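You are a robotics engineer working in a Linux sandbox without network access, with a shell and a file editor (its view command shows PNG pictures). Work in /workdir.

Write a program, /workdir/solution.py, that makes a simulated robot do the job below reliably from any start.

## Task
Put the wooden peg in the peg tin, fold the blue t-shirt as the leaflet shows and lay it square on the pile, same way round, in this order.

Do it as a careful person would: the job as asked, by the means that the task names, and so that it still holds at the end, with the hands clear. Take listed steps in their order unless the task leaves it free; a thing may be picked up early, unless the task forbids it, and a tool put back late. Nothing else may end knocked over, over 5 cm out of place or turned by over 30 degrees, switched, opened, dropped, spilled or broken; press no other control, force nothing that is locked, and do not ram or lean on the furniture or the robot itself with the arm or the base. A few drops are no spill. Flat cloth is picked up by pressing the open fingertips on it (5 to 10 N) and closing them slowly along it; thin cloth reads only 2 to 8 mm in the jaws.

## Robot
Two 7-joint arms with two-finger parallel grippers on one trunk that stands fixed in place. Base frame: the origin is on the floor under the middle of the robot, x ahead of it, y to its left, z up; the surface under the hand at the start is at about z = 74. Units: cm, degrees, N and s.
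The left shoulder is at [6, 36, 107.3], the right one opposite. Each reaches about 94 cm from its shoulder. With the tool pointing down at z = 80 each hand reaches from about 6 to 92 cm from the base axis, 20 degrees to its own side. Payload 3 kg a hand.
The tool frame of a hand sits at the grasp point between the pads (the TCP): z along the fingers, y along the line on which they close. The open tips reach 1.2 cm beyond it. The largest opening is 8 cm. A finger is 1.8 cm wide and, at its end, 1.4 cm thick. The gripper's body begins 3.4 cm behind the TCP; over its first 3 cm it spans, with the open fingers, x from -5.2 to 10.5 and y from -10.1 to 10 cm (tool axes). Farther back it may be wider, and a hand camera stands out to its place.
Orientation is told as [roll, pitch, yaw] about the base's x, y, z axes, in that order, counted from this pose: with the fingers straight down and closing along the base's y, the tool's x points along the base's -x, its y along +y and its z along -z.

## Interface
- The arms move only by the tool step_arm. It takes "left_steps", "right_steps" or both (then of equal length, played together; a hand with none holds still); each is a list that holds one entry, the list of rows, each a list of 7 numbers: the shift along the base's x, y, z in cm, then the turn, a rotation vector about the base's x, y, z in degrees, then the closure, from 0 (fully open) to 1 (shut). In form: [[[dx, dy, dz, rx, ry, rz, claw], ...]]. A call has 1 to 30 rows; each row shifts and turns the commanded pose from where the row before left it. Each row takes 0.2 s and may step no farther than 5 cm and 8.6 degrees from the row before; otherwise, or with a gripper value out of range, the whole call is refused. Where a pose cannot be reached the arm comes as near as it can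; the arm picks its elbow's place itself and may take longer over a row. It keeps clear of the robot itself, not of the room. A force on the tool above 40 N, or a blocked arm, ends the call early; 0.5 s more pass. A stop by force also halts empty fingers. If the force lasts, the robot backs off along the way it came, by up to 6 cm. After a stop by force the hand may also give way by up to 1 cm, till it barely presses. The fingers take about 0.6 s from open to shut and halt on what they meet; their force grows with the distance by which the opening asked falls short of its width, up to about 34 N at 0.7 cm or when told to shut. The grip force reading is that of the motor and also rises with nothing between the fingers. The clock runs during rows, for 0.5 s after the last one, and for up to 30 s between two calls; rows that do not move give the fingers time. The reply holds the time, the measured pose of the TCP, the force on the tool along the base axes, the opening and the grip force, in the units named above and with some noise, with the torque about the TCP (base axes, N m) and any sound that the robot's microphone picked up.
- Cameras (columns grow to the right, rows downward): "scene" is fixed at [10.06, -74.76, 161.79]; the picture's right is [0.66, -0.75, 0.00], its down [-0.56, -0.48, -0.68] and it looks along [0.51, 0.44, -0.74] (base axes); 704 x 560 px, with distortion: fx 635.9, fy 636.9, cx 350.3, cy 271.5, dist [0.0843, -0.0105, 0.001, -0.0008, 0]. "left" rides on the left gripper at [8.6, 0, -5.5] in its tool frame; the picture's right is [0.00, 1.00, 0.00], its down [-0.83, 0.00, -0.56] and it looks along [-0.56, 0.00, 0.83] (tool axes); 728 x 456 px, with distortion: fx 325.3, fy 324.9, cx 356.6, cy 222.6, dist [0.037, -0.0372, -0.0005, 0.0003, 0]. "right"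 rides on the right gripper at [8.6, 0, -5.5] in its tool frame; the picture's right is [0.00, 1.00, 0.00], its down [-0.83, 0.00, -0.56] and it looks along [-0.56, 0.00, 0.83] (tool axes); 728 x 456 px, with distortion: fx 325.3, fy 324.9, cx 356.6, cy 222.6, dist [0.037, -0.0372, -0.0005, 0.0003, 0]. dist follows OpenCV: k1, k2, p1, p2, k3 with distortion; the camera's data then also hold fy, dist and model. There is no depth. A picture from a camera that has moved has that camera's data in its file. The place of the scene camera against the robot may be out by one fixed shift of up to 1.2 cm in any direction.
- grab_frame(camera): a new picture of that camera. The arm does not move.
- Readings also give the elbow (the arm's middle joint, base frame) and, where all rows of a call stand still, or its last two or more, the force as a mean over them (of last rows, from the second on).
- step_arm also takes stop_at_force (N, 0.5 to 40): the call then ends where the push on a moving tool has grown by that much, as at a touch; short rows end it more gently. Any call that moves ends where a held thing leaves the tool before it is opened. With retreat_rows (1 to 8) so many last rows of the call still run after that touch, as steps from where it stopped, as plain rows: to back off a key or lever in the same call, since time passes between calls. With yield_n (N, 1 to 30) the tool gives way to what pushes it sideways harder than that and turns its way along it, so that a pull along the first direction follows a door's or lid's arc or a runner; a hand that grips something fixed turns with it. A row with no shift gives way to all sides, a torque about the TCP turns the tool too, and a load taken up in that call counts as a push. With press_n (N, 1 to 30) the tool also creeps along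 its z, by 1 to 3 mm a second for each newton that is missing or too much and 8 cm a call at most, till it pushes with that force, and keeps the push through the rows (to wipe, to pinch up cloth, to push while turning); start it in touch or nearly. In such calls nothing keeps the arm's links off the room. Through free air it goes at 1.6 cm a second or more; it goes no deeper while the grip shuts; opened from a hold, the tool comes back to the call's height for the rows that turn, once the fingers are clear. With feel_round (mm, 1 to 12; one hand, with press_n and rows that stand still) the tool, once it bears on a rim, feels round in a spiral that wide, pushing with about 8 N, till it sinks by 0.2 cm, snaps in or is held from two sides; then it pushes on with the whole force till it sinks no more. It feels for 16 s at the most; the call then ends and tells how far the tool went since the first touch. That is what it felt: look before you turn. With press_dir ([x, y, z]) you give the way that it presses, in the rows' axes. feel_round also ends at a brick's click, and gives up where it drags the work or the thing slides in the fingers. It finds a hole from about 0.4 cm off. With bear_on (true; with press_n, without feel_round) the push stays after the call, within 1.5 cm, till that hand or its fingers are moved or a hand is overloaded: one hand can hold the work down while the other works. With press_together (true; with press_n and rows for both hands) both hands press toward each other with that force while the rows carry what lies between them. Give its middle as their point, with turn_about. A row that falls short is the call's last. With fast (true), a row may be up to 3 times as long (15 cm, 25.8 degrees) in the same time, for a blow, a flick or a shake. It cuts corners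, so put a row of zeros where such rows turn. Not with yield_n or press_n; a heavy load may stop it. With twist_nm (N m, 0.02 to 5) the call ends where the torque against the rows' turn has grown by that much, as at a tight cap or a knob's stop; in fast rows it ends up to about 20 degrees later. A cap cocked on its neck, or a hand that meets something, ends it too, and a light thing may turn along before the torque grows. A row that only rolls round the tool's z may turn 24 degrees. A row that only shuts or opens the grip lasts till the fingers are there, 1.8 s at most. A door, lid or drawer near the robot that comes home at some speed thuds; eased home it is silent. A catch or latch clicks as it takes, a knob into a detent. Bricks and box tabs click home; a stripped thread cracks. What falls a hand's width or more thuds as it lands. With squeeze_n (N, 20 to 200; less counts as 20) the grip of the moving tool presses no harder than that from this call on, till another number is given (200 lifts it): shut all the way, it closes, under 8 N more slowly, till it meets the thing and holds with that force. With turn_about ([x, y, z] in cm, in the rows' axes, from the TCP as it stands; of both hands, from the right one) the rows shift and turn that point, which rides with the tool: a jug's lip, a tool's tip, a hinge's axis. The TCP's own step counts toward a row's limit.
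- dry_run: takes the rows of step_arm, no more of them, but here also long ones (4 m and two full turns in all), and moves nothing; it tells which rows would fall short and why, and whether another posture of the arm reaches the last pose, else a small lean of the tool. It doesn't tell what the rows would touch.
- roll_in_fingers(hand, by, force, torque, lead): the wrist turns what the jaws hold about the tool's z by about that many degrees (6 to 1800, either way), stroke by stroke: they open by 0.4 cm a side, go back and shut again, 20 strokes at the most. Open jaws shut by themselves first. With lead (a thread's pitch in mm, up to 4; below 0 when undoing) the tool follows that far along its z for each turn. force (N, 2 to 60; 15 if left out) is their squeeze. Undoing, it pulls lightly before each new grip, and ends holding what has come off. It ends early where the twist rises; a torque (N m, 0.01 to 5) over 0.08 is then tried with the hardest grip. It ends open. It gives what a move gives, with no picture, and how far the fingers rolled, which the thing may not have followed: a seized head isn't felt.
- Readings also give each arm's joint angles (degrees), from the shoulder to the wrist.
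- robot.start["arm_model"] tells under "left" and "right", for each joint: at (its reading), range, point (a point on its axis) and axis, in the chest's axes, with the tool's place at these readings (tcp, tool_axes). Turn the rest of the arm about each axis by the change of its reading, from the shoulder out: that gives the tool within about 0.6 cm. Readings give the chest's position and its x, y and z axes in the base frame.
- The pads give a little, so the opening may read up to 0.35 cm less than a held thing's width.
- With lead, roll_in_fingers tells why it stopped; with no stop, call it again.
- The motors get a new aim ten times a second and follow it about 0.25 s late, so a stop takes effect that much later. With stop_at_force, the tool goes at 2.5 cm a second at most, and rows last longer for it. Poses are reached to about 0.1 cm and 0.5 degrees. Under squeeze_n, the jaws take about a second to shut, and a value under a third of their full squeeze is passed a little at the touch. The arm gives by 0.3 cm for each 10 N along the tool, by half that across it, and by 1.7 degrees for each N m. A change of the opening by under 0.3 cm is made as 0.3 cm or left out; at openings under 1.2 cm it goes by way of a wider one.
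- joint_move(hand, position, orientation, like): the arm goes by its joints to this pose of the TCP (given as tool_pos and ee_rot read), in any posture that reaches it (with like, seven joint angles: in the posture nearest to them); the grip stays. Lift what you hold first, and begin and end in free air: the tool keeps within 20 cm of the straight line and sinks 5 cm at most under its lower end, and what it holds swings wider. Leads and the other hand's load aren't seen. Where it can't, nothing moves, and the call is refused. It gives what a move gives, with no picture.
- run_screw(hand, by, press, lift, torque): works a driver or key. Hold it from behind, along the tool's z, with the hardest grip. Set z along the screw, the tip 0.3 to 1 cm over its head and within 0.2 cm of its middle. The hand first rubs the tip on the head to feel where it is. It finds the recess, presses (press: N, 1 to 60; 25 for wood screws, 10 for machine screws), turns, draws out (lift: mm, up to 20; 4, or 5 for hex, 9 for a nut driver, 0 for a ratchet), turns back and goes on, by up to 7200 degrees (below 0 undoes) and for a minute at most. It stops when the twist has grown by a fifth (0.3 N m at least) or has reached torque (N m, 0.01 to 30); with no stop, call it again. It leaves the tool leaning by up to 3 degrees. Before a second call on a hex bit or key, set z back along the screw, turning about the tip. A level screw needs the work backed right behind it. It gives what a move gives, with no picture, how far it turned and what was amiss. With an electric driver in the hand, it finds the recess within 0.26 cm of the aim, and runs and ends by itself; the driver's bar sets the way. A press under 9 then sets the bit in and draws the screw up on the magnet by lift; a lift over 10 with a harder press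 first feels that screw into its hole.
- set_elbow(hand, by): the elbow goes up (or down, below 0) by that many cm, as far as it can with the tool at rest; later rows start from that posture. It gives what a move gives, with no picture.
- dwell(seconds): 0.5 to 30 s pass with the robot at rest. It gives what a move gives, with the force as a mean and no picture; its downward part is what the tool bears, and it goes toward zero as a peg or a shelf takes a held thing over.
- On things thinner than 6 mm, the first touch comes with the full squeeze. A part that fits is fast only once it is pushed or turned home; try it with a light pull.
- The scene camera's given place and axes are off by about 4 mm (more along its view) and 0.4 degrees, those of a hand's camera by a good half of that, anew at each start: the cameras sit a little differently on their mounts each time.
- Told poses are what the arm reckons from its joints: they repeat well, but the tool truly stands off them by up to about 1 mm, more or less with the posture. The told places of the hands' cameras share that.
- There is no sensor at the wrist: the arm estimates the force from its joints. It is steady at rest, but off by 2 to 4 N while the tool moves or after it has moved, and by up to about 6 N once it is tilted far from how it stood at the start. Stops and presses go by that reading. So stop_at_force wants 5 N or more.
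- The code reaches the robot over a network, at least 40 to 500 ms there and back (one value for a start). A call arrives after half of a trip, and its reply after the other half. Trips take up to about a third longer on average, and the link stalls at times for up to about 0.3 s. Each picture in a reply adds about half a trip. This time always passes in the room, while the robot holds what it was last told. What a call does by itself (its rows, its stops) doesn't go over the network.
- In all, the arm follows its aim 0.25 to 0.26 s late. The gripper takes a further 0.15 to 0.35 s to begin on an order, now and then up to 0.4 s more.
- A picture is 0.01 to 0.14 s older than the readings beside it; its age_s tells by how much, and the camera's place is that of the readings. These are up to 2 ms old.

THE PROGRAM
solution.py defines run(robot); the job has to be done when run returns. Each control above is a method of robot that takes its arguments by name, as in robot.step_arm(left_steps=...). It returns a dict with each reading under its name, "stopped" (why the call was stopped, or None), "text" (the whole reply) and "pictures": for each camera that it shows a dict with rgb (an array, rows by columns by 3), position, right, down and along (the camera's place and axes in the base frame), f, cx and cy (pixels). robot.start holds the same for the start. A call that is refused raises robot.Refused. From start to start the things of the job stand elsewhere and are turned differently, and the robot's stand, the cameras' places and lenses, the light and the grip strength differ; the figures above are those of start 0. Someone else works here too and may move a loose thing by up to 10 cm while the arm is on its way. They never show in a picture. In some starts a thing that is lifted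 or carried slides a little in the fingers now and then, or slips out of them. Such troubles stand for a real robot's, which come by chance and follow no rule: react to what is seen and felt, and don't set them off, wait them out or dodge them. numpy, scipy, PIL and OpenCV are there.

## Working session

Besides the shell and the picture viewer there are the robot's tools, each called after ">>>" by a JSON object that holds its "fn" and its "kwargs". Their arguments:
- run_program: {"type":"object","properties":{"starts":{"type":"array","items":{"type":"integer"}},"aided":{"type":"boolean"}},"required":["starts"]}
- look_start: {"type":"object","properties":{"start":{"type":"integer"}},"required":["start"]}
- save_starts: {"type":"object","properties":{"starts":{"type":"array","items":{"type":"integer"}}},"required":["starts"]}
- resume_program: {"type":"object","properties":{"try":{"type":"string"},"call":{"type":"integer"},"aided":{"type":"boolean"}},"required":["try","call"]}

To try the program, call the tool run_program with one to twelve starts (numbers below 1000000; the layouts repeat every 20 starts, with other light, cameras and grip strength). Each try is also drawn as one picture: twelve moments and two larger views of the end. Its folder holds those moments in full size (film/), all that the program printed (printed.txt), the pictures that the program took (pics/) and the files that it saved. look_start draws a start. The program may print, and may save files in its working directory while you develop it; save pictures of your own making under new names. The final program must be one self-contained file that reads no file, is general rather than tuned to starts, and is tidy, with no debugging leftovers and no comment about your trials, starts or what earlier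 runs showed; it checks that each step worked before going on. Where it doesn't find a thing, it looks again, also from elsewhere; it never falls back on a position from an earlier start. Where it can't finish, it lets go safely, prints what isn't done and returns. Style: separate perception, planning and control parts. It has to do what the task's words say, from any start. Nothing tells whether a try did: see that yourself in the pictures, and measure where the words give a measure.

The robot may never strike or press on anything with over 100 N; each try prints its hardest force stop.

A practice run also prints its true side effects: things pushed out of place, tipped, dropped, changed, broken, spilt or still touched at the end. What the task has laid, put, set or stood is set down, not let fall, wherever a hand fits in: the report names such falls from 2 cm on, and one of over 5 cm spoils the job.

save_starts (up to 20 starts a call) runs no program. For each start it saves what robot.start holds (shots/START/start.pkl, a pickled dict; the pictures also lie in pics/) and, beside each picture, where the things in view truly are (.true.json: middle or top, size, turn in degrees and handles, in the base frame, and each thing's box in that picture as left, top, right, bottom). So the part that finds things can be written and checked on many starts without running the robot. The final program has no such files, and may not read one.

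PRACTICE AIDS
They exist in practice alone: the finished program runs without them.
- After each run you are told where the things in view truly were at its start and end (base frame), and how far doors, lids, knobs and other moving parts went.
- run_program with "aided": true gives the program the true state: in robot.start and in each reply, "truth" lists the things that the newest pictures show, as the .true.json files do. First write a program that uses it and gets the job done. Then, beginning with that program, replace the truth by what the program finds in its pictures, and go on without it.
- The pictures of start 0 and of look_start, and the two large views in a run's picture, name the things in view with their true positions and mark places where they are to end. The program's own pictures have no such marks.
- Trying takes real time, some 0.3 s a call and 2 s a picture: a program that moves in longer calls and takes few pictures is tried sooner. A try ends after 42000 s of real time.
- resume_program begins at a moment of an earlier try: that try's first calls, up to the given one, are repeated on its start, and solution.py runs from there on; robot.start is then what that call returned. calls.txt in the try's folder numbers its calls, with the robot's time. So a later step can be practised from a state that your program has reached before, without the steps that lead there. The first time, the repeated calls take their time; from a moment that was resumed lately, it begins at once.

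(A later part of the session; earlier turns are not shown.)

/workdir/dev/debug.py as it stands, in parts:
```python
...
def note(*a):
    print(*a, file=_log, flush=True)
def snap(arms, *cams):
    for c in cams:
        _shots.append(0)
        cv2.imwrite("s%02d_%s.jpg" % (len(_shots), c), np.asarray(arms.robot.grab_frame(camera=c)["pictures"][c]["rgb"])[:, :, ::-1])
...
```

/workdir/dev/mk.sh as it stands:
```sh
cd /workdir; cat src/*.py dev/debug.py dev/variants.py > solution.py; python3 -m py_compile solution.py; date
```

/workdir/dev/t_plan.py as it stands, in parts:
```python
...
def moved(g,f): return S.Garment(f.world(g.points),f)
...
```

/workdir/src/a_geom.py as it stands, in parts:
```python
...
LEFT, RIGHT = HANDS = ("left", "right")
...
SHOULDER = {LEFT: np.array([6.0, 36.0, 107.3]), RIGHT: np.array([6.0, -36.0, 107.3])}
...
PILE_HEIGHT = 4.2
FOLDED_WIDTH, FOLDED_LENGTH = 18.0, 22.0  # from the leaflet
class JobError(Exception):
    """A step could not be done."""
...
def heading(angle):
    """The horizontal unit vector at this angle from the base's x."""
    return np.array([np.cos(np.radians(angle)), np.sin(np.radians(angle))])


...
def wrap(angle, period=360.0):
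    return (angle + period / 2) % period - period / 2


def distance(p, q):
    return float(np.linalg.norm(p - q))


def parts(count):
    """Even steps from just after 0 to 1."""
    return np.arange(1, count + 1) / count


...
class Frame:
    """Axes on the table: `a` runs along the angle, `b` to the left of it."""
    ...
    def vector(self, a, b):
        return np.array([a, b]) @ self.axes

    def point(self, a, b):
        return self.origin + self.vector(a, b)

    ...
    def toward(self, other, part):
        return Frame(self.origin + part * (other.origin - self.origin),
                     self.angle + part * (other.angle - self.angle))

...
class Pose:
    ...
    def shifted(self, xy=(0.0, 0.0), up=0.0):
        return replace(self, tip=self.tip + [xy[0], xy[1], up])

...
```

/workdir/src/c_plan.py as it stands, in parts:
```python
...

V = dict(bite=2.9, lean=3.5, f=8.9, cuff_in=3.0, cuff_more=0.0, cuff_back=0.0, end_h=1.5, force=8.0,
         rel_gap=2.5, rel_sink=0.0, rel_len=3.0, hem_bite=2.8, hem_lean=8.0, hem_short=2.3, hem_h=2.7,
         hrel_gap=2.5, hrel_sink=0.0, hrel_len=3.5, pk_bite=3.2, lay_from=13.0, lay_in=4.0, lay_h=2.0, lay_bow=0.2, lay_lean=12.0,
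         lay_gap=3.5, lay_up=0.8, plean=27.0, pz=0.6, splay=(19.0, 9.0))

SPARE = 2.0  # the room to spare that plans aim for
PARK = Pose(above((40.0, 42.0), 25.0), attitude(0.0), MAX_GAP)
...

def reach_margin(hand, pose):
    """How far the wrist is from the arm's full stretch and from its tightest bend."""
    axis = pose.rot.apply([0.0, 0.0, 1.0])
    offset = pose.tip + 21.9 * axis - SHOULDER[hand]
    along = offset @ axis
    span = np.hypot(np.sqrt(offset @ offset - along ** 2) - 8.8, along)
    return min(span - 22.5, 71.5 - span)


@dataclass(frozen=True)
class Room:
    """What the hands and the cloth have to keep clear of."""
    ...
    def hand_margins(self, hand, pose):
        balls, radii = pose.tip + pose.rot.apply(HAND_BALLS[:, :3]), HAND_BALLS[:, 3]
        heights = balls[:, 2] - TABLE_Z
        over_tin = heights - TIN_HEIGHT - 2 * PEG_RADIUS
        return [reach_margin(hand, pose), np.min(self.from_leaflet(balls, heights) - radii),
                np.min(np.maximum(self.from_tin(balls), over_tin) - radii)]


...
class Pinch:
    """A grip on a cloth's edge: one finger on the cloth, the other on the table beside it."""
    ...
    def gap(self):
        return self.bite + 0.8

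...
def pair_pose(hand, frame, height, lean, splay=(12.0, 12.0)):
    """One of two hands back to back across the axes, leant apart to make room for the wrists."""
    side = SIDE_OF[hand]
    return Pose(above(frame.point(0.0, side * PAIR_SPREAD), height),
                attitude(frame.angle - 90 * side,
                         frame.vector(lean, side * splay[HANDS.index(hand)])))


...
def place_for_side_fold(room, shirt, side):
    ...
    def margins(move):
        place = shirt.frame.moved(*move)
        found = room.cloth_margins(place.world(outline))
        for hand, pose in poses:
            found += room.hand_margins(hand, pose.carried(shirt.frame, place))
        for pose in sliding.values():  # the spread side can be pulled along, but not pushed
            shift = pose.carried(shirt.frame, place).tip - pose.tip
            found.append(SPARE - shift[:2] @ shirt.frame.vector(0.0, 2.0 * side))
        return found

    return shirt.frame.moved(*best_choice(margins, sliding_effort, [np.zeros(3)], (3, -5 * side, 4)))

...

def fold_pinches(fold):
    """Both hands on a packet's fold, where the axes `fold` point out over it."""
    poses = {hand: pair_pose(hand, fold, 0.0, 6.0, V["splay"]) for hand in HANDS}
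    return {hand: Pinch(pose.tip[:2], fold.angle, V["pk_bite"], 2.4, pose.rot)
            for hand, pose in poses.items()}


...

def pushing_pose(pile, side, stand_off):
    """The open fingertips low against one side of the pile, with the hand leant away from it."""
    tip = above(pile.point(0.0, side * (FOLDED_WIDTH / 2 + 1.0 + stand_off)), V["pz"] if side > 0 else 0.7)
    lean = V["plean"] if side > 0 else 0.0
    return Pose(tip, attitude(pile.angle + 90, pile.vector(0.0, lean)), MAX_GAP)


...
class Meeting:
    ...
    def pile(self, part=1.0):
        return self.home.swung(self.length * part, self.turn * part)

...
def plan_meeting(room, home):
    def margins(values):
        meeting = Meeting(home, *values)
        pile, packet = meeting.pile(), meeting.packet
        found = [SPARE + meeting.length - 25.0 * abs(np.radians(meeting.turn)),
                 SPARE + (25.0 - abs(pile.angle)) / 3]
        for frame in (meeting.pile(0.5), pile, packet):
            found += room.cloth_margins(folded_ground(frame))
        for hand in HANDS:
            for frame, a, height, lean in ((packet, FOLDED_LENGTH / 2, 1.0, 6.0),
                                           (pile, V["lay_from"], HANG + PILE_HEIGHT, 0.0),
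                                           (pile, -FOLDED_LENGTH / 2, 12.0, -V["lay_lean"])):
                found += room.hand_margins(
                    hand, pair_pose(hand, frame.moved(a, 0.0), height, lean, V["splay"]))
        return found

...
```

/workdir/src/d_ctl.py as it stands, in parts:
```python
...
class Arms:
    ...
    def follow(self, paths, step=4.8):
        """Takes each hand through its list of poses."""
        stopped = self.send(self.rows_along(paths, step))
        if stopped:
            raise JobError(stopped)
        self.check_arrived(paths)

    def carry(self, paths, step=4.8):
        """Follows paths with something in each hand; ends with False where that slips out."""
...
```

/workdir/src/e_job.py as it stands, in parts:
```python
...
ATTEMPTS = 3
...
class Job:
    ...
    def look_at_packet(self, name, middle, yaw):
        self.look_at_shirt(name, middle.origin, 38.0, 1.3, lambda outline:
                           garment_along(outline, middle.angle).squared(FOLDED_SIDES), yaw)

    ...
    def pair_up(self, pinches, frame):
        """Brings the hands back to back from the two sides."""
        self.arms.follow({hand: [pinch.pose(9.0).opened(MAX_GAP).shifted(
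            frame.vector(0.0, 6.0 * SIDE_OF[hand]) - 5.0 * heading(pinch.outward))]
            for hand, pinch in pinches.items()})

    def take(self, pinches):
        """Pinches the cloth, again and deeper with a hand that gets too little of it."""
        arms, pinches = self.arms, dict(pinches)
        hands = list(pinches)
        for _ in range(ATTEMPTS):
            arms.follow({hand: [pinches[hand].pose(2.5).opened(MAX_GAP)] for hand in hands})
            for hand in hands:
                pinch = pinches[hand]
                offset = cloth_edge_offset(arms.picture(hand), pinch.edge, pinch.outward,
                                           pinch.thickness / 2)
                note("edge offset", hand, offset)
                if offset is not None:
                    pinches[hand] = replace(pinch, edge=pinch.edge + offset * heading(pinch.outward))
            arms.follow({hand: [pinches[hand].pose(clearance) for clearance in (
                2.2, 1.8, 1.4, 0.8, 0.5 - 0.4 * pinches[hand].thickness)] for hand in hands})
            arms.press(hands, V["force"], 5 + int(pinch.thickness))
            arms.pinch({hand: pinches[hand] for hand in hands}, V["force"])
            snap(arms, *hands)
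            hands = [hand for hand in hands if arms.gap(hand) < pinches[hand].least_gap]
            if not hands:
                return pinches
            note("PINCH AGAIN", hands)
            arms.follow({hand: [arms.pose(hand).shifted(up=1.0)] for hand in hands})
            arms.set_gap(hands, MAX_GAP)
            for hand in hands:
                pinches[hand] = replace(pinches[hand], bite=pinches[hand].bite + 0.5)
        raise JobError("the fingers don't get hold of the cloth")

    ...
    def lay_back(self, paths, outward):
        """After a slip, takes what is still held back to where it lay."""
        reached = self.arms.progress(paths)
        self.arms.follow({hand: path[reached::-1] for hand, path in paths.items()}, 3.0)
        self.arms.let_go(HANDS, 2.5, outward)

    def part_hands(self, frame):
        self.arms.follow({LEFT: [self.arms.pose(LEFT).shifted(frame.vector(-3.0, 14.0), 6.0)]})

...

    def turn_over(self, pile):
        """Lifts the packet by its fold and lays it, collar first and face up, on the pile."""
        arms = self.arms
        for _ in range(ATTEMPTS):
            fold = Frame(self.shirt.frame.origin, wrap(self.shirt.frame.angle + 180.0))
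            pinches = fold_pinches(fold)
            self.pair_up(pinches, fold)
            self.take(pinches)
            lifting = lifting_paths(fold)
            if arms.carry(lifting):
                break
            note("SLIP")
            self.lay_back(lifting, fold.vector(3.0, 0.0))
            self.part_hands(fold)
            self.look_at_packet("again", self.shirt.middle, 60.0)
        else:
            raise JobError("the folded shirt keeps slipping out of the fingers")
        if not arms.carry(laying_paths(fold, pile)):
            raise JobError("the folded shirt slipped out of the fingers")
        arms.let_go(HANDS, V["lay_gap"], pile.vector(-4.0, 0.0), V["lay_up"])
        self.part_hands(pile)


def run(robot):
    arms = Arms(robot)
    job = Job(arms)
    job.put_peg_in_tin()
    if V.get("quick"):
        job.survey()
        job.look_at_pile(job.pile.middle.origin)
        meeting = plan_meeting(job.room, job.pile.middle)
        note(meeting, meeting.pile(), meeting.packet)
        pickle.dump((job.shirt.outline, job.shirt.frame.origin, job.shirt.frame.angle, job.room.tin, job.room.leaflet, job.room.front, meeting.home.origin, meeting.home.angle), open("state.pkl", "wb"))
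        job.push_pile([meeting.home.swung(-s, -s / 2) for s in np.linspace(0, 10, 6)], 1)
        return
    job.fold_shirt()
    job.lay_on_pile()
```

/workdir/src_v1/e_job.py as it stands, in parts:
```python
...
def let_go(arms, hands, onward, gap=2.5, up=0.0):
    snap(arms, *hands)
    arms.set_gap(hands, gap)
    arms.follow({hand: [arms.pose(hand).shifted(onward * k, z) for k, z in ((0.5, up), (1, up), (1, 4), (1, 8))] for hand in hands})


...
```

View /workdir/tmp/m.png

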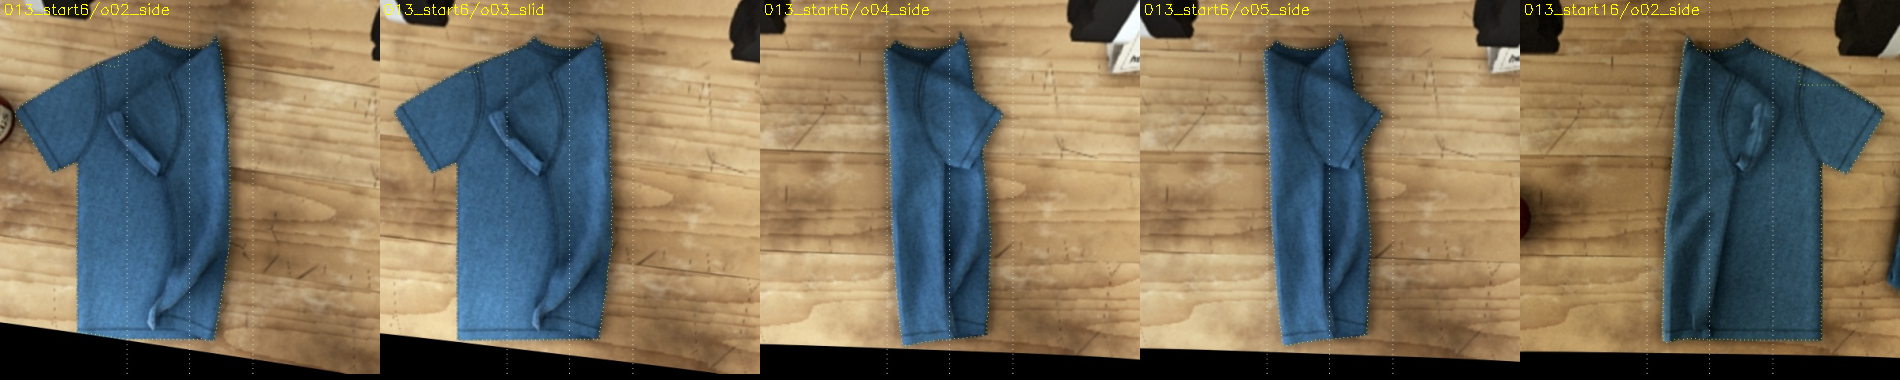

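```bash
cd /workdir && python3 - <<'E'
s=open('src/c_plan.py').read()
old=s[s.index('V = dict('):s.index('SPARE = 2.0')]
new='''V = dict(bite=2.9, lean=3.5, f=9.1, cuff_in=2.0, cuff_more=-0.6, cuff_back=-0.7, end_h=1.5, force=8.0,
         rel_gap=2.5, rel_sink=0.0, rel_len=3.0, hem_bite=2.3, hem_lean=8.0, hem_short=2.8, hem_h=2.2,
         hrel_gap=2.5, hrel_sink=0.0, hrel_len=3.5, pk_bite=3.2, pk_lean=6.0, lay_from=13.0, lay_in=3.6, lay_h=2.0, lay_bow=0.0, lay_lean=12.0,
         lay_gap=3.5, lay_up=0.3, lay_len=4.0, plean=27.0, pz=0.6, splay=(16.0, 11.0), s=-1)

'''
s=s.replace(old,new)
old=s[s.index('def reach_margin'):s.index('@dataclass(frozen=True)\nclass Room')]
new='''def wrist(hand, pose):
    """The top of the hand, and the wrist's pivot, which lies beside it toward the shoulder."""
    axis = pose.rot.apply([0.0, 0.0, 1.0])
    top = pose.tip + 21.9 * axis
    inward = np.cross(axis, np.cross(SHOULDER[hand] - top, axis))
    return top, top + 8.8 * inward / np.linalg.norm(inward)


def reach_margin(hand, pose):
    """How far the wrist is from the arm's full stretch and from its tightest bend."""
    span = distance(wrist(hand, pose)[1], SHOULDER[hand])
    return min(span - 22.5, 71.5 - span)


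def crossing_margin(poses):
    """How far the left wrist stays from the right arm, where it reaches across in front of it."""
    top = wrist(LEFT, poses[LEFT])[0]
    return min(distance(top, SHOULDER[RIGHT]) - 21.0,
               distance(top, wrist(RIGHT, poses[RIGHT])[1]) - 16.5)


'''
s=s.replace(old,new)
old=s[s.index('def fold_pinches'):s.index('def pushing_pose')]
new='''def packet_pinches(end):
    """Both hands on the packet's near end, where the axes `end` point in over it."""
    s = V["s"]
    poses = {hand: pair_pose(hand, end, 0.0, s * V["pk_lean"], V["splay"]) for hand in HANDS}
    return {hand: Pinch(pose.tip[:2], end.angle + 90 - 90 * s, V["pk_bite"], 2.4 if s > 0 else 2.0, pose.rot)
            for hand, pose in poses.items()}


HANG = 21.0  # the height of the fingertips at which a packet held by one end just hangs free


def lifting_paths(end):
    """Up with the held end, till the packet hangs."""
    s = V["s"]
    return {hand: [pair_pose(hand, end.moved(-s * (V["pk_bite"] + 0.45 * HANG * part ** 1.5), 0.0),
                             0.6 + (HANG + PILE_HEIGHT) * part, s * V["pk_lean"] * (1 - part), V["splay"])
                   for part in parts(8)] for hand in HANDS}


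def laying_paths(held_end, pile):
    """Over to the fold of the pile (its middle's axes), then down toward its collar."""
    s = V["s"]
    lifted = held_end.moved(-s * (V["pk_bite"] + 0.45 * HANG), 0.0)
    start, end = pile.moved(s * V["lay_from"], 0.0), pile.moved(s * (V["lay_in"] - FOLDED_LENGTH / 2), 0.0)
    top, bottom = HANG + PILE_HEIGHT + 0.6, PILE_HEIGHT + V["lay_h"]
    eased = [part - np.sin(2 * np.pi * part) / (2 * np.pi) for part in parts(14)]
    stations = [(lifted.toward(start, part), top, 0.0) for part in eased]
    for part in parts(14):
        cos, sin = heading(90 * part)
        k = V["lay_bow"]
        stations.append((start.toward(end, k * sin + (1 - k) * part),
                         bottom + (top - bottom) * (k * cos + (1 - k) * (1 - part)), -s * V["lay_lean"] * part))
    return {hand: [pair_pose(hand, *station, V["splay"]) for station in stations] for hand in HANDS}


'''
s=s.replace(old,new)
old=s[s.index('        for hand in HANDS:\n            for frame, a, height, lean in ((packet'):s.index('        return found\n\n    return Meeting')]
new='''        s = V["s"]
        for frame, a, height, lean in ((packet, FOLDED_LENGTH / 2, 4.0, V["pk_lean"]),
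                                       (pile, V["lay_from"], HANG + PILE_HEIGHT, 0.0),
                                       (pile, -FOLDED_LENGTH / 2 - 1.0, 12.0, -V["lay_lean"])):
            poses = {hand: pair_pose(hand, frame.moved(s * a, 0.0), height, s * lean, V["splay"]) for hand in HANDS}
            found.append(crossing_margin(poses))
            for hand, pose in poses.items():
                found += room.hand_margins(hand, pose)
'''
s=s.replace(old,new)
open('src/c_plan.py','w').write(s)

s=open('src/e_job.py').read()
s=s.replace('if arms.gap(hand) < pinches[hand].least_gap]','if not pinches[hand].least_gap < arms.gap(hand) < 1.5]')
old=s[s.index('    def turn_over'):s.index('def run(robot)')]
new='''    def turn_over(self, pile):
        """Lifts the packet by its collar end and lays it, fold first and face up, on the pile."""
        arms, s = self.arms, V["s"]
        for _ in range(ATTEMPTS):
            packet = self.shirt
            end = Frame(packet.frame.point((packet.length - 0.3) * (s < 0), 0.0), wrap(packet.frame.angle + 180.0))
            pinches = packet_pinches(end)
            self.pair_up(pinches, end)
            self.take(pinches)
            lifting = lifting_paths(end)
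            if arms.carry(lifting):
                break
            note("SLIP")
            self.lay_back(lifting, end.vector(3.0 * s, 0.0))
            self.part_hands(end)
            self.look_at_packet("again", self.shirt.middle, 60.0)
        else:
            raise JobError("the folded shirt keeps slipping out of the fingers")
        snap(arms, LEFT, RIGHT, "scene")
        if not arms.carry(laying_paths(end, pile)):
            raise JobError("the folded shirt slipped out of the fingers")
        arms.let_go(HANDS, V["lay_gap"], pile.vector(-V["lay_len"] * s, 0.0), V["lay_up"])
        self.part_hands(pile)


'''
s=s.replace(old,new)
s=s.replace('''        self.arms.follow({LEFT: [self.arms.pose(LEFT).shifted(frame.vector(-3.0, 14.0), 6.0)]})''','''        self.arms.follow({LEFT: [self.arms.pose(LEFT).shifted((0.0, 14.0), 6.0)]})''')
open('src/e_job.py','w').write(s)
E
sh dev/mk.sh; python3 dev/t_plan.py | sed -E 's/([0-9]\.[0-9][0-9])[0-9]+/\1/g' | awk -F'|' '{split($1,a," "); print a[1], $4, $5}'
```

```text
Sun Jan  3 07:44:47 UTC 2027
0  [18.1 17.1  1.5] 2.0 #26   [0. 0.] 3.5 #2 0.4s
1  [ 28.1 -13.2   5. ] 2.0 #15   [0. 0.] 12.3 #2 0.4s
2  [34.3 33.3  0.1] 2.0 #26   [0. 0.] 8.8 #2 0.4s
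3  [25.1 -7.5  6.8] 2.0 #22   [0. 0.] 11.0 #2 0.4s
4  [21.3 25.8  9.7] 1.9 #22   [0. 0.] 5.7 #0 0.4s
5  [30.9  6.2  2.5] 2.0 #26   [0.9 0.4] 2.0 #2 0.4s
6  [25.4 -5.8 12.1] 1.8 #22   [0. 0.] 11.7 #2 0.5s
7  [28.7  4.3  3.1] 2.0 #15   [0. 0.] 11.2 #2 0.4s
8  [ 25.4 -11.8  10.8] 1.8 #22   [0. 0.] 7.7 #2 0.4s
9  [37.4 45.2  0.5] 1.9 #26   [0. 0.] 4.5 #2 0.4s
10  [37.1 46.6 -0. ] 2.0 #26   [0. 0.] 5.0 #2 0.4s
11  [30.7 19.2  1.8] 2.0 #26   [0. 0.] 7.8 #2 0.4s
12  [25.1  0.2  3. ] 2.0 #26   [0. 0.] 5.3 #0 0.4s
13  [ 35.5 -18.9   3.7] 2.0 #7   [ 1.4 -0. ] 2.0 #2 0.4s
14  [23.8 -0.9  3.6] 2.0 #26   [1.  0.3] 2.1 #2 0.4s
15  [28.8 21.   1.5] 2.0 #26   [0. 0.] 8.0 #2 0.4s
16  [27.8 34.8 11.2] -0.3 #8   [ 0.3 -4.4] 2.0 #0 0.5s
17  [15.7 -7.1 14.6] 0.6 #18   [0. 0.] 10.2 #1 0.4s
18  [15.4 19.2  8. ] 1.9 #26   [0. 0.] 10.0 #2 0.4s
19  [26.7 -5.8 12.2] 1.8 #18   [0. 0.] 11.9 #2 0.4s
```

View /workdir/tmp/m.png

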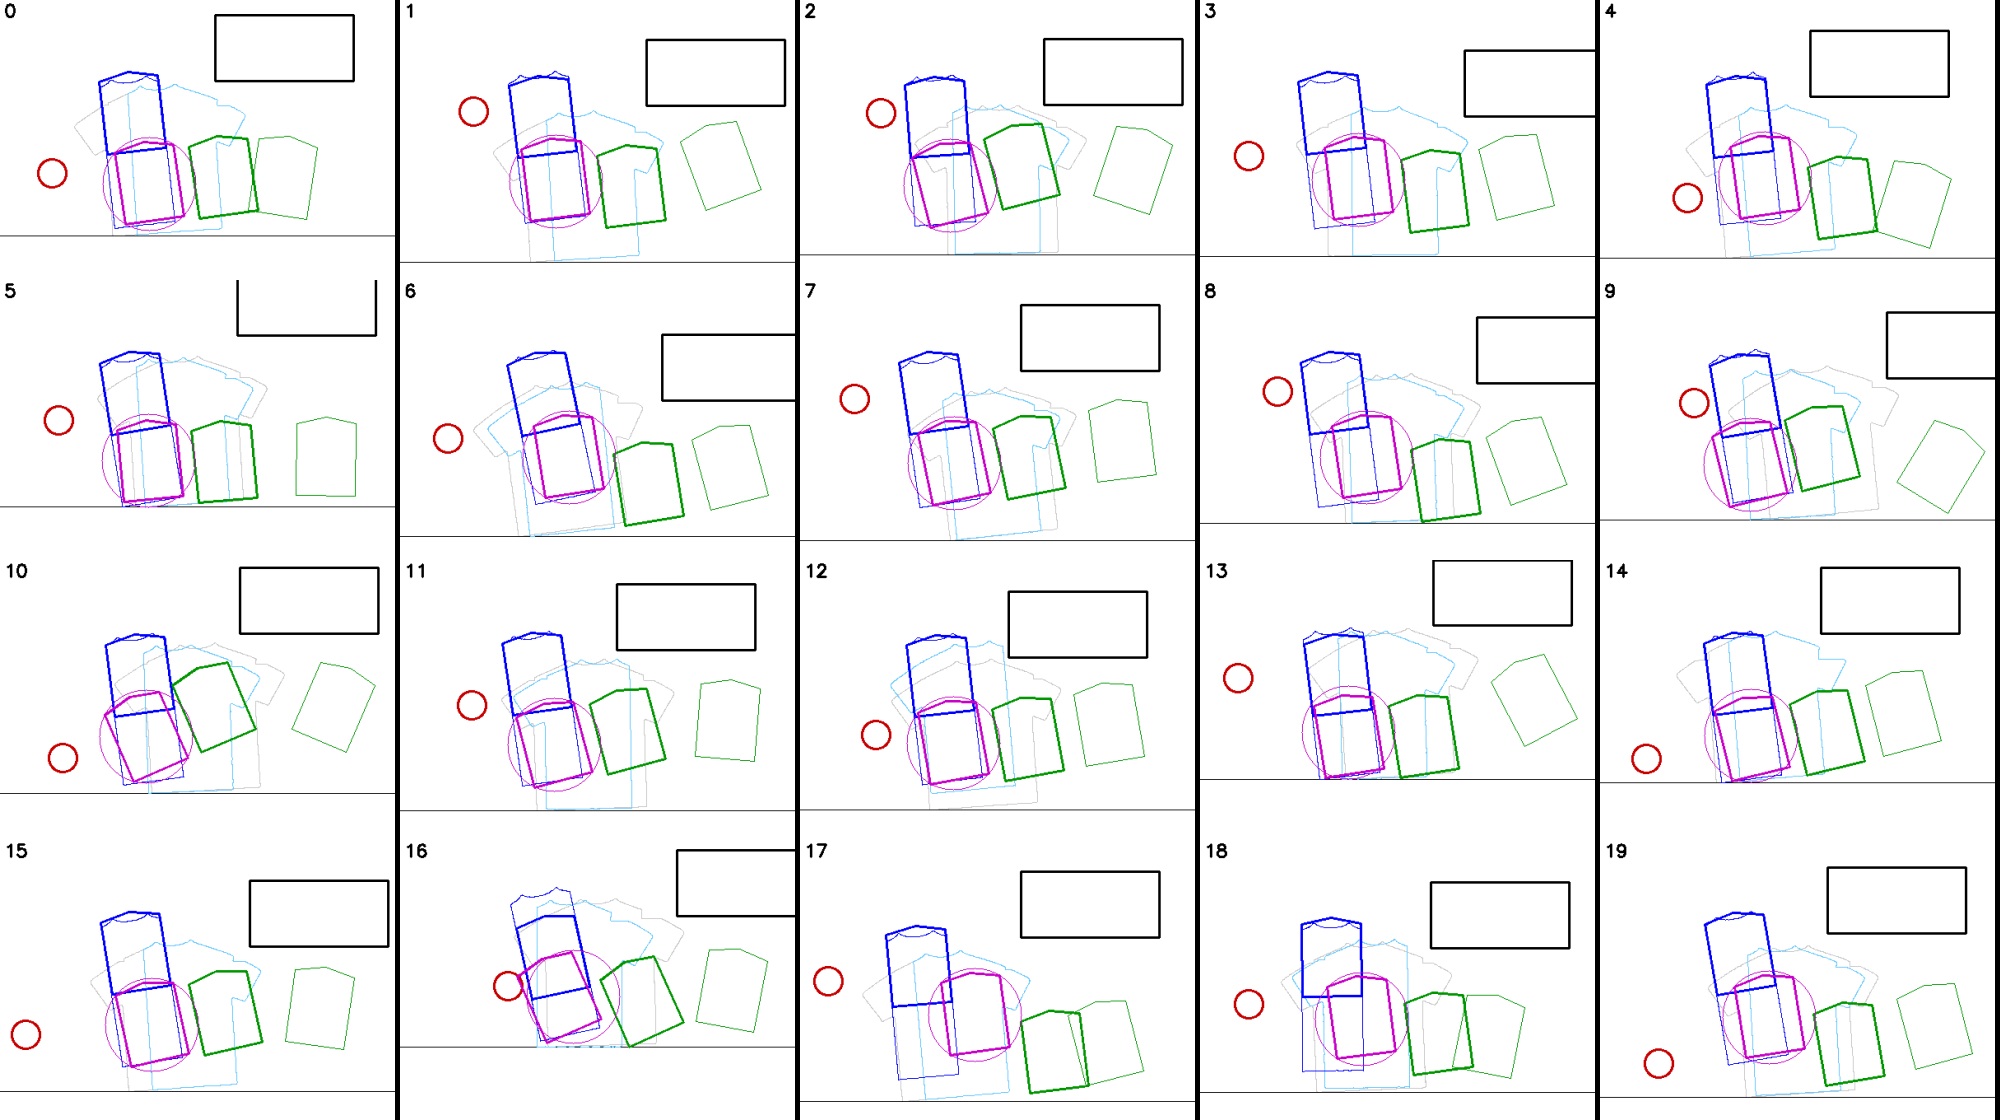

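```bash
cd /workdir && sed -i 's/splay=(16.0, 11.0)/splay=(19.0, 8.5)/' src/c_plan.py && cat > dev/variants.py <<'E'
_A = [dict(), dict(cuff_more=-1.2, cuff_back=0.0), dict(cuff_more=0.0, cuff_back=-1.4, rel_gap=3.2), dict(bite=2.5, cuff_in=1.6)]
_B = [dict(), dict(hem_bite=2.0, hem_short=2.6), dict(hrel_gap=2.0, hrel_sink=0.3, hrel_len=4.5)]
_C = [dict(), dict(pk_bite=4.0, lay_in=4.2, lay_len=5.0), dict(pk_bite=3.5, lay_in=3.8, lay_from=12.0, lay_h=1.5, lay_gap=2.6, lay_up=0.3, lay_len=5.0), dict(pk_bite=2.7, lay_in=3.0, lay_h=1.7, lay_from=12.0), dict(lay_lean=22.0, lay_bow=0.3, lay_from=14.0, pk_lean=9.0)]
_K = (0, 1, 3, 4, 5, 6, 7, 8, 13, 17, 11, 14)
VARIANTS = {k: {**_A[i % 4], **_B[i % 3], **(_C[i % 5] if i < 10 else dict(s=1, lay_from=14.0, lay_in=4.6))} for i, k in enumerate(_K)}
E
sh dev/mk.sh
```

```text
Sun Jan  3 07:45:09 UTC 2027
```

>>> {"fn": "run_program", "kwargs": {"starts": [0,1,3,4,5,6,7,8,13,17,11,14], "aided": true}}

```text
start 0: the program ran to its end; ended at 248 s after 127 calls; force stops 0; side effects: none; picture: runs/014_start0/film.png
truly, at the start (base frame, cm): wooden peg middle [58.9, 17.7, 74.8], turned 1.0 degrees; peg tin middle [49.2, 19.0, 76.5], turned 58.0 degrees; blue t-shirt middle [55.1, -14.4, 74.2], its own corners (two of the hem, then the upper outer ends) [[33.2, -32.7, 74.2], [30.8, 0.5, 74.2], [64.8, 11.6, 74.3], [68.4, -38.8, 74.3]], the middle of its top edge [75.3, -13.0, 74.2], 100% lying open; folded blue t-shirt middle [48.3, -51.1, 77.1], turned -99.0 degrees; folded blue t-shirt middle [49.2, -51.4, 75.0], turned -101.0 degrees
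truly, at the end (base frame, cm): wooden peg middle [49.5, 19.0, 77.3], turned -20.0 degrees; peg tin middle [49.2, 19.0, 76.5], turned 58.0 degrees; blue t-shirt middle [42.8, -43.5, 77.7], its own corners (two of the hem, then the upper outer ends) [[54.7, -50.8, 79.1], [54.1, -56.4, 81.0], [36.3, -33.1, 76.1], [41.4, -41.3, 75.0]], the middle of its top edge [38.9, -31.8, 74.2], 29% lying open; folded blue t-shirt middle [48.0, -51.6, 77.1], turned -95.0 degrees; folded blue t-shirt middle [48.8, -52.0, 75.0], turned -94.0 degrees; t-shirt leaflet middle [87.1, -52.2, 87.3], turned -93.0 degrees

start 1: the program ran to its end; ended at 261 s after 124 calls; force stops 0; side effects: sr pile was pushed out of place; picture: runs/014_start1/film.png
truly, at the start (base frame, cm): wooden peg middle [31.2, 8.4, 74.8], turned -30.0 degrees; peg tin middle [68.1, 12.4, 76.5], turned 160.0 degrees; blue t-shirt middle [46.6, -20.0, 74.2], its own corners (two of the hem, then the upper outer ends) [[24.5, -38.0, 74.2], [22.5, -4.8, 74.2], [56.5, 5.9, 74.3], [59.6, -44.4, 74.3]], the middle of its top edge [66.9, -18.7, 74.2], 100% lying open; folded blue t-shirt middle [51.8, -62.7, 77.1], turned -69.0 degrees; folded blue t-shirt middle [52.6, -61.8, 75.0], turned -72.0 degrees; t-shirt leaflet middle [79.9, -60.7, 87.3], turned -88.0 degrees
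truly, at the end (base frame, cm): blue t-shirt middle [39.2, -29.0, 77.4], its own corners (two of the hem, then the upper outer ends) [[52.9, -32.3, 79.8], [52.9, -38.3, 80.1], [30.8, -21.4, 75.0], [39.9, -26.2, 74.8]], the middle of its top edge [32.8, -19.0, 74.2], 32% lying open; folded blue t-shirt middle [45.1, -36.6, 77.1], turned -80.0 degrees; folded blue t-shirt middle [46.2, -36.1, 75.0], turned -80.0 degrees
EXC JobError("the pile doesn't slide")

start 3: the program ran to its end; ended at 237 s after 134 calls; force stops 1, the hardest at 46 N; side effects: sr pile was pushed out of place; picture: runs/014_start3/film.png
truly, at the start (base frame, cm): wooden peg middle [43.9, 12.0, 74.8], turned 90.0 degrees; peg tin middle [54.6, 20.2, 76.5], turned -119.0 degrees; blue t-shirt middle [48.0, -20.4, 74.2], its own corners (two of the hem, then the upper outer ends) [[25.0, -37.3, 74.2], [24.7, -4.0, 74.2], [59.2, 5.0, 74.3], [59.8, -45.5, 74.3]], the middle of its top edge [68.3, -20.2, 74.2], 100% lying open
truly, at the end (base frame, cm): wooden peg middle [54.6, 20.4, 77.3], turned -13.0 degrees; peg tin middle [54.7, 20.4, 76.5], turned -119.0 degrees; blue t-shirt middle [39.4, -27.8, 77.5], its own corners (two of the hem, then the upper outer ends) [[52.4, -34.2, 79.8], [48.7, -40.7, 79.6], [32.6, -18.7, 74.6], [38.7, -26.2, 74.1]], the middle of its top edge [34.9, -16.7, 74.2], 30% lying open; folded blue t-shirt middle [43.7, -36.3, 77.1], turned -83.0 degrees; folded blue t-shirt middle [44.9, -35.8, 75.0], turned -83.0 degrees
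EXC JobError("the pile doesn't slide")

start 4: the program ran to its end; ended at 228 s after 144 calls; force stops 1, the hardest at 41 N; side effects: sr pile was pushed out of place; sr tee is still touched; picture: runs/014_start4/film.png
truly, at the start (base frame, cm): wooden peg middle [31.1, 19.8, 74.8], turned 63.0 degrees; peg tin middle [41.5, 8.0, 76.5], turned 134.0 degrees; blue t-shirt middle [48.1, -18.1, 74.2], its own corners (two of the hem, then the upper outer ends) [[26.4, -36.6, 74.2], [23.7, -3.4, 74.2], [57.5, 7.9, 74.3], [61.6, -42.4, 74.3]], the middle of its top edge [68.3, -16.5, 74.2], 100% lying open; t-shirt leaflet middle [81.6, -50.6, 87.3], turned -92.0 degrees; folded blue t-shirt middle [40.0, -60.0, 77.1], turned -107.0 degrees; folded blue t-shirt middle [40.9, -59.8, 75.0], turned -110.0 degrees
truly, at the end (base frame, cm): peg tin middle [41.5, 8.0, 76.5], turned 134.0 degrees; blue t-shirt middle [49.1, -15.4, 75.2], its own corners (two of the hem, then the upper outer ends) [[39.4, -17.3, 74.4], [40.1, -19.7, 74.9], [45.6, -9.6, 75.5], [47.2, -23.3, 75.7]], the middle of its top edge [38.0, -17.5, 74.2], 23% lying open; folded blue t-shirt middle [41.4, -38.7, 77.1], turned -81.0 degrees; folded blue t-shirt middle [42.5, -38.2, 75.0], turned -81.0 degrees
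EXC JobError("the fingers don't get hold of the cloth")

start 5: the program ran to its end; ended at 227 s after 132 calls; force stops 0; side effects: sr pile was pushed out of place; picture: runs/014_start5/film.png
truly, at the start (base frame, cm): wooden peg middle [41.2, 13.2, 74.8], turned -68.0 degrees; peg tin middle [59.4, 16.8, 76.5], turned 139.0 degrees; blue t-shirt middle [57.3, -21.4, 74.2], its own corners (two of the hem, then the upper outer ends) [[35.2, -39.4, 74.2], [33.2, -6.2, 74.2], [67.2, 4.5, 74.3], [70.4, -45.8, 74.3]], the middle of its top edge [77.5, -20.1, 74.2], 100% lying open
truly, at the end (base frame, cm): blue t-shirt middle [39.4, -25.4, 77.2], its own corners (two of the hem, then the upper outer ends) [[52.9, -29.7, 79.5], [52.5, -34.2, 79.6], [31.1, -16.9, 75.2], [41.0, -23.0, 75.2]], the middle of its top edge [34.4, -14.5, 74.2], 32% lying open; folded blue t-shirt middle [45.4, -33.6, 77.1], turned -80.0 degrees; folded blue t-shirt middle [46.5, -33.1, 75.0], turned -80.0 degrees
EXC JobError("the pile doesn't slide")

start 6: the program ran to its end; ended at 247 s after 148 calls; force stops 0; side effects: sr pile was pushed out of place; picture: runs/014_start6/film.png
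truly, at the start (base frame, cm): wooden peg middle [36.1, 10.7, 74.8], turned -107.0 degrees; peg tin middle [53.6, 19.1, 76.5], turned -21.0 degrees; blue t-shirt middle [49.2, -14.4, 74.2], its own corners (two of the hem, then the upper outer ends) [[28.5, -34.0, 74.2], [24.1, -1.0, 74.2], [57.2, 12.1, 74.3], [63.9, -37.9, 74.3]], the middle of its top edge [69.3, -11.7, 74.2], 100% lying open
truly, at the end (base frame, cm): peg tin middle [53.9, 19.8, 76.5], turned -22.0 degrees; blue t-shirt middle [35.9, -33.3, 77.7], its own corners (two of the hem, then the upper outer ends) [[45.6, -35.6, 79.9], [48.0, -42.4, 79.8], [33.1, -24.6, 74.5], [40.8, -29.3, 77.0]], the middle of its top edge [32.9, -23.6, 74.2], 31% lying open; folded blue t-shirt middle [39.6, -41.4, 77.1], turned -79.0 degrees; folded blue t-shirt middle [40.7, -40.9, 75.0], turned -79.0 degrees
EXC JobError("the pile doesn't slide")

start 7: the program ran to its end; ended at 237 s after 132 calls; force stops 0; side effects: sr pile was pushed out of place; picture: runs/014_start7/film.png
truly, at the start (base frame, cm): wooden peg middle [40.4, 10.1, 74.8], turned 101.0 degrees; peg tin middle [65.8, 18.1, 76.5], turned -130.0 degrees; blue t-shirt middle [47.9, -24.4, 74.2], its own corners (two of the hem, then the upper outer ends) [[26.7, -43.5, 74.2], [23.1, -10.4, 74.2], [56.6, 1.9, 74.3], [62.1, -48.3, 74.3]], the middle of its top edge [68.1, -22.2, 74.2], 100% lying open; folded blue t-shirt middle [53.2, -62.9, 77.1], turned -82.0 degrees
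truly, at the end (base frame, cm): blue t-shirt middle [47.4, -45.3, 78.1], its own corners (two of the hem, then the upper outer ends) [[59.7, -48.2, 79.6], [59.7, -54.9, 80.6], [49.1, -38.7, 75.7], [37.7, -41.2, 76.2]], the middle of its top edge [41.6, -32.3, 74.2], 34% lying open; folded blue t-shirt middle [51.0, -51.6, 77.1], turned -79.0 degrees; folded blue t-shirt middle [52.1, -50.8, 75.0], turned -79.0 degrees; t-shirt leaflet middle [84.0, -53.4, 87.3], turned -91.0 degrees
EXC JobError("the pile doesn't slide")

start 8: the program ran to its end; ended at 213 s after 132 calls; force stops 0; side effects: sr pile was pushed out of place; picture: runs/014_start8/film.png
truly, at the start (base frame, cm): wooden peg middle [33.5, 1.8, 74.8], turned 20.0 degrees; peg tin middle [68.3, 11.4, 76.5], turned -154.0 degrees; blue t-shirt middle [52.1, -24.7, 74.2], its own corners (two of the hem, then the upper outer ends) [[29.7, -42.4, 74.2], [28.2, -9.1, 74.2], [62.4, 1.0, 74.3], [64.7, -49.4, 74.3]], the middle of its top edge [72.4, -23.7, 74.2], 100% lying open; folded blue t-shirt middle [47.4, -64.2, 77.1], turned -69.0 degrees; folded blue t-shirt middle [48.2, -63.3, 75.0], turned -72.0 degrees
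truly, at the end (base frame, cm): wooden peg middle [68.4, 11.4, 77.3], turned -19.0 degrees; peg tin middle [68.3, 11.4, 76.5], turned -154.0 degrees; blue t-shirt middle [37.2, -32.3, 77.6], its own corners (two of the hem, then the upper outer ends) [[48.8, -36.2, 79.6], [49.2, -40.9, 79.9], [29.6, -24.1, 75.3], [40.5, -29.3, 75.7]], the middle of its top edge [35.0, -21.4, 74.2], 32% lying open; folded blue t-shirt middle [41.0, -39.7, 77.1], turned -81.0 degrees; folded blue t-shirt middle [42.1, -39.3, 75.0], turned -81.0 degrees
EXC JobError("the pile doesn't slide")

start 13: the program ran to its end; ended at 89 s after 52 calls; force stops 0; side effects: none; picture: runs/014_start13/film.png
truly, at the start (base frame, cm): wooden peg middle [55.0, 8.1, 74.8], turned 0.0 degrees; peg tin middle [66.2, 23.1, 76.5], turned 12.0 degrees; blue t-shirt middle [60.1, -24.4, 74.2], its own corners (two of the hem, then the upper outer ends) [[38.2, -42.7, 74.2], [35.8, -9.5, 74.2], [69.8, 1.6, 74.3], [73.4, -48.8, 74.3]], the middle of its top edge [80.3, -23.0, 74.2], 100% lying open
truly, at the end (base frame, cm): wooden peg middle [66.3, 23.0, 77.3], turned -13.0 degrees; peg tin middle [66.2, 23.1, 76.5], turned 12.0 degrees; blue t-shirt middle [60.4, -21.1, 74.4], its own corners (two of the hem, then the upper outer ends) [[39.6, -37.2, 74.2], [37.1, -18.5, 75.5], [71.3, -24.1, 75.4], [75.1, -40.6, 74.2]], the middle of its top edge [79.7, -14.5, 74.2], 77% lying open; folded blue t-shirt middle [60.6, -66.3, 75.0], turned -64.0 degrees; folded blue t-shirt middle [60.0, -66.7, 77.1], turned -62.0 degrees
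EXC JobError("the left hand didn't get where it was sent")

start 17: the program ran to its end; ended at 239 s after 114 calls; force stops 0; side effects: sr pile was pushed out of place; sr tee is still touched; picture: runs/014_start17/film.png
truly, at the start (base frame, cm): wooden peg middle [47.3, 23.9, 74.8], turned -23.0 degrees; peg tin middle [58.8, 26.1, 76.5], turned 62.0 degrees; blue t-shirt middle [47.1, -10.4, 74.2], its own corners (two of the hem, then the upper outer ends) [[25.5, -29.1, 74.2], [22.6, 4.1, 74.2], [56.3, 15.7, 74.3], [60.8, -34.6, 74.3]], the middle of its top edge [67.3, -8.6, 74.2], 100% lying open
truly, at the end (base frame, cm): wooden peg middle [59.9, 20.8, 78.0], turned -67.0 degrees; peg tin middle [59.0, 26.3, 76.5], turned 61.0 degrees; blue t-shirt middle [31.1, -35.3, 81.4], its own corners (two of the hem, then the upper outer ends) [[24.5, -39.5, 97.6], [25.3, -46.8, 97.2], [29.5, -26.0, 75.1], [39.2, -31.8, 77.2]], the middle of its top edge [33.5, -25.3, 74.1], 24% lying open; folded blue t-shirt middle [36.8, -42.4, 77.1], turned -80.0 degrees; folded blue t-shirt middle [38.0, -41.9, 75.0], turned -80.0 degrees
EXC JobError("the left hand didn't get where it was sent")

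start 11: the program ran to its end; ended at 278 s after 135 calls; force stops 0; side effects: none; picture: runs/014_start11/film.png
truly, at the start (base frame, cm): wooden peg middle [39.0, 12.1, 74.8], turned -69.0 degrees; peg tin middle [57.9, 12.7, 76.5], turned -174.0 degrees; blue t-shirt middle [49.8, -22.5, 74.2], its own corners (two of the hem, then the upper outer ends) [[27.4, -40.0, 74.2], [26.0, -6.8, 74.2], [60.2, 3.2, 74.3], [62.3, -47.2, 74.3]], the middle of its top edge [70.1, -21.6, 74.2], 100% lying open; folded blue t-shirt middle [52.8, -64.6, 77.1], turned -94.0 degrees
truly, at the end (base frame, cm): peg tin middle [58.0, 12.9, 76.5], turned -174.0 degrees; blue t-shirt middle [52.2, -64.4, 79.6], its own corners (two of the hem, then the upper outer ends) [[62.1, -60.5, 78.8], [61.9, -69.6, 78.6], [56.9, -57.6, 80.4], [55.4, -72.1, 80.9]], the middle of its top edge [62.9, -65.4, 78.1], 25% lying open; folded blue t-shirt middle [51.6, -64.3, 77.1], turned -97.0 degrees; folded blue t-shirt middle [52.6, -65.0, 75.0], turned -97.0 degrees; t-shirt leaflet middle [83.6, -52.1, 87.3], turned -92.0 degrees

start 14: the program ran to its end; ended at 245 s after 131 calls; force stops 0; side effects: none; picture: runs/014_start14/film.png
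truly, at the start (base frame, cm): wooden peg middle [50.1, 22.2, 74.8], turned 172.0 degrees; peg tin middle [41.1, 20.1, 76.5], turned 55.0 degrees; blue t-shirt middle [58.6, -14.6, 74.2], its own corners (two of the hem, then the upper outer ends) [[37.0, -33.2, 74.2], [34.1, 0.0, 74.2], [67.9, 11.5, 74.3], [72.2, -38.8, 74.3]], the middle of its top edge [78.8, -12.9, 74.2], 100% lying open
truly, at the end (base frame, cm): wooden peg middle [40.7, 19.9, 77.6], turned 155.0 degrees; peg tin middle [41.3, 20.7, 76.5], turned 55.0 degrees; blue t-shirt middle [55.5, -57.1, 79.6], its own corners (two of the hem, then the upper outer ends) [[62.7, -50.9, 78.6], [64.0, -59.1, 78.4], [59.3, -49.9, 80.9], [60.2, -61.8, 80.5]], the middle of its top edge [66.3, -54.7, 77.1], 26% lying open; folded blue t-shirt middle [54.7, -57.1, 77.1], turned -78.0 degrees; folded blue t-shirt middle [55.8, -56.4, 75.0], turned -78.0 degrees; t-shirt leaflet middle [91.5, -52.5, 87.3], turned -83.0 degrees
```

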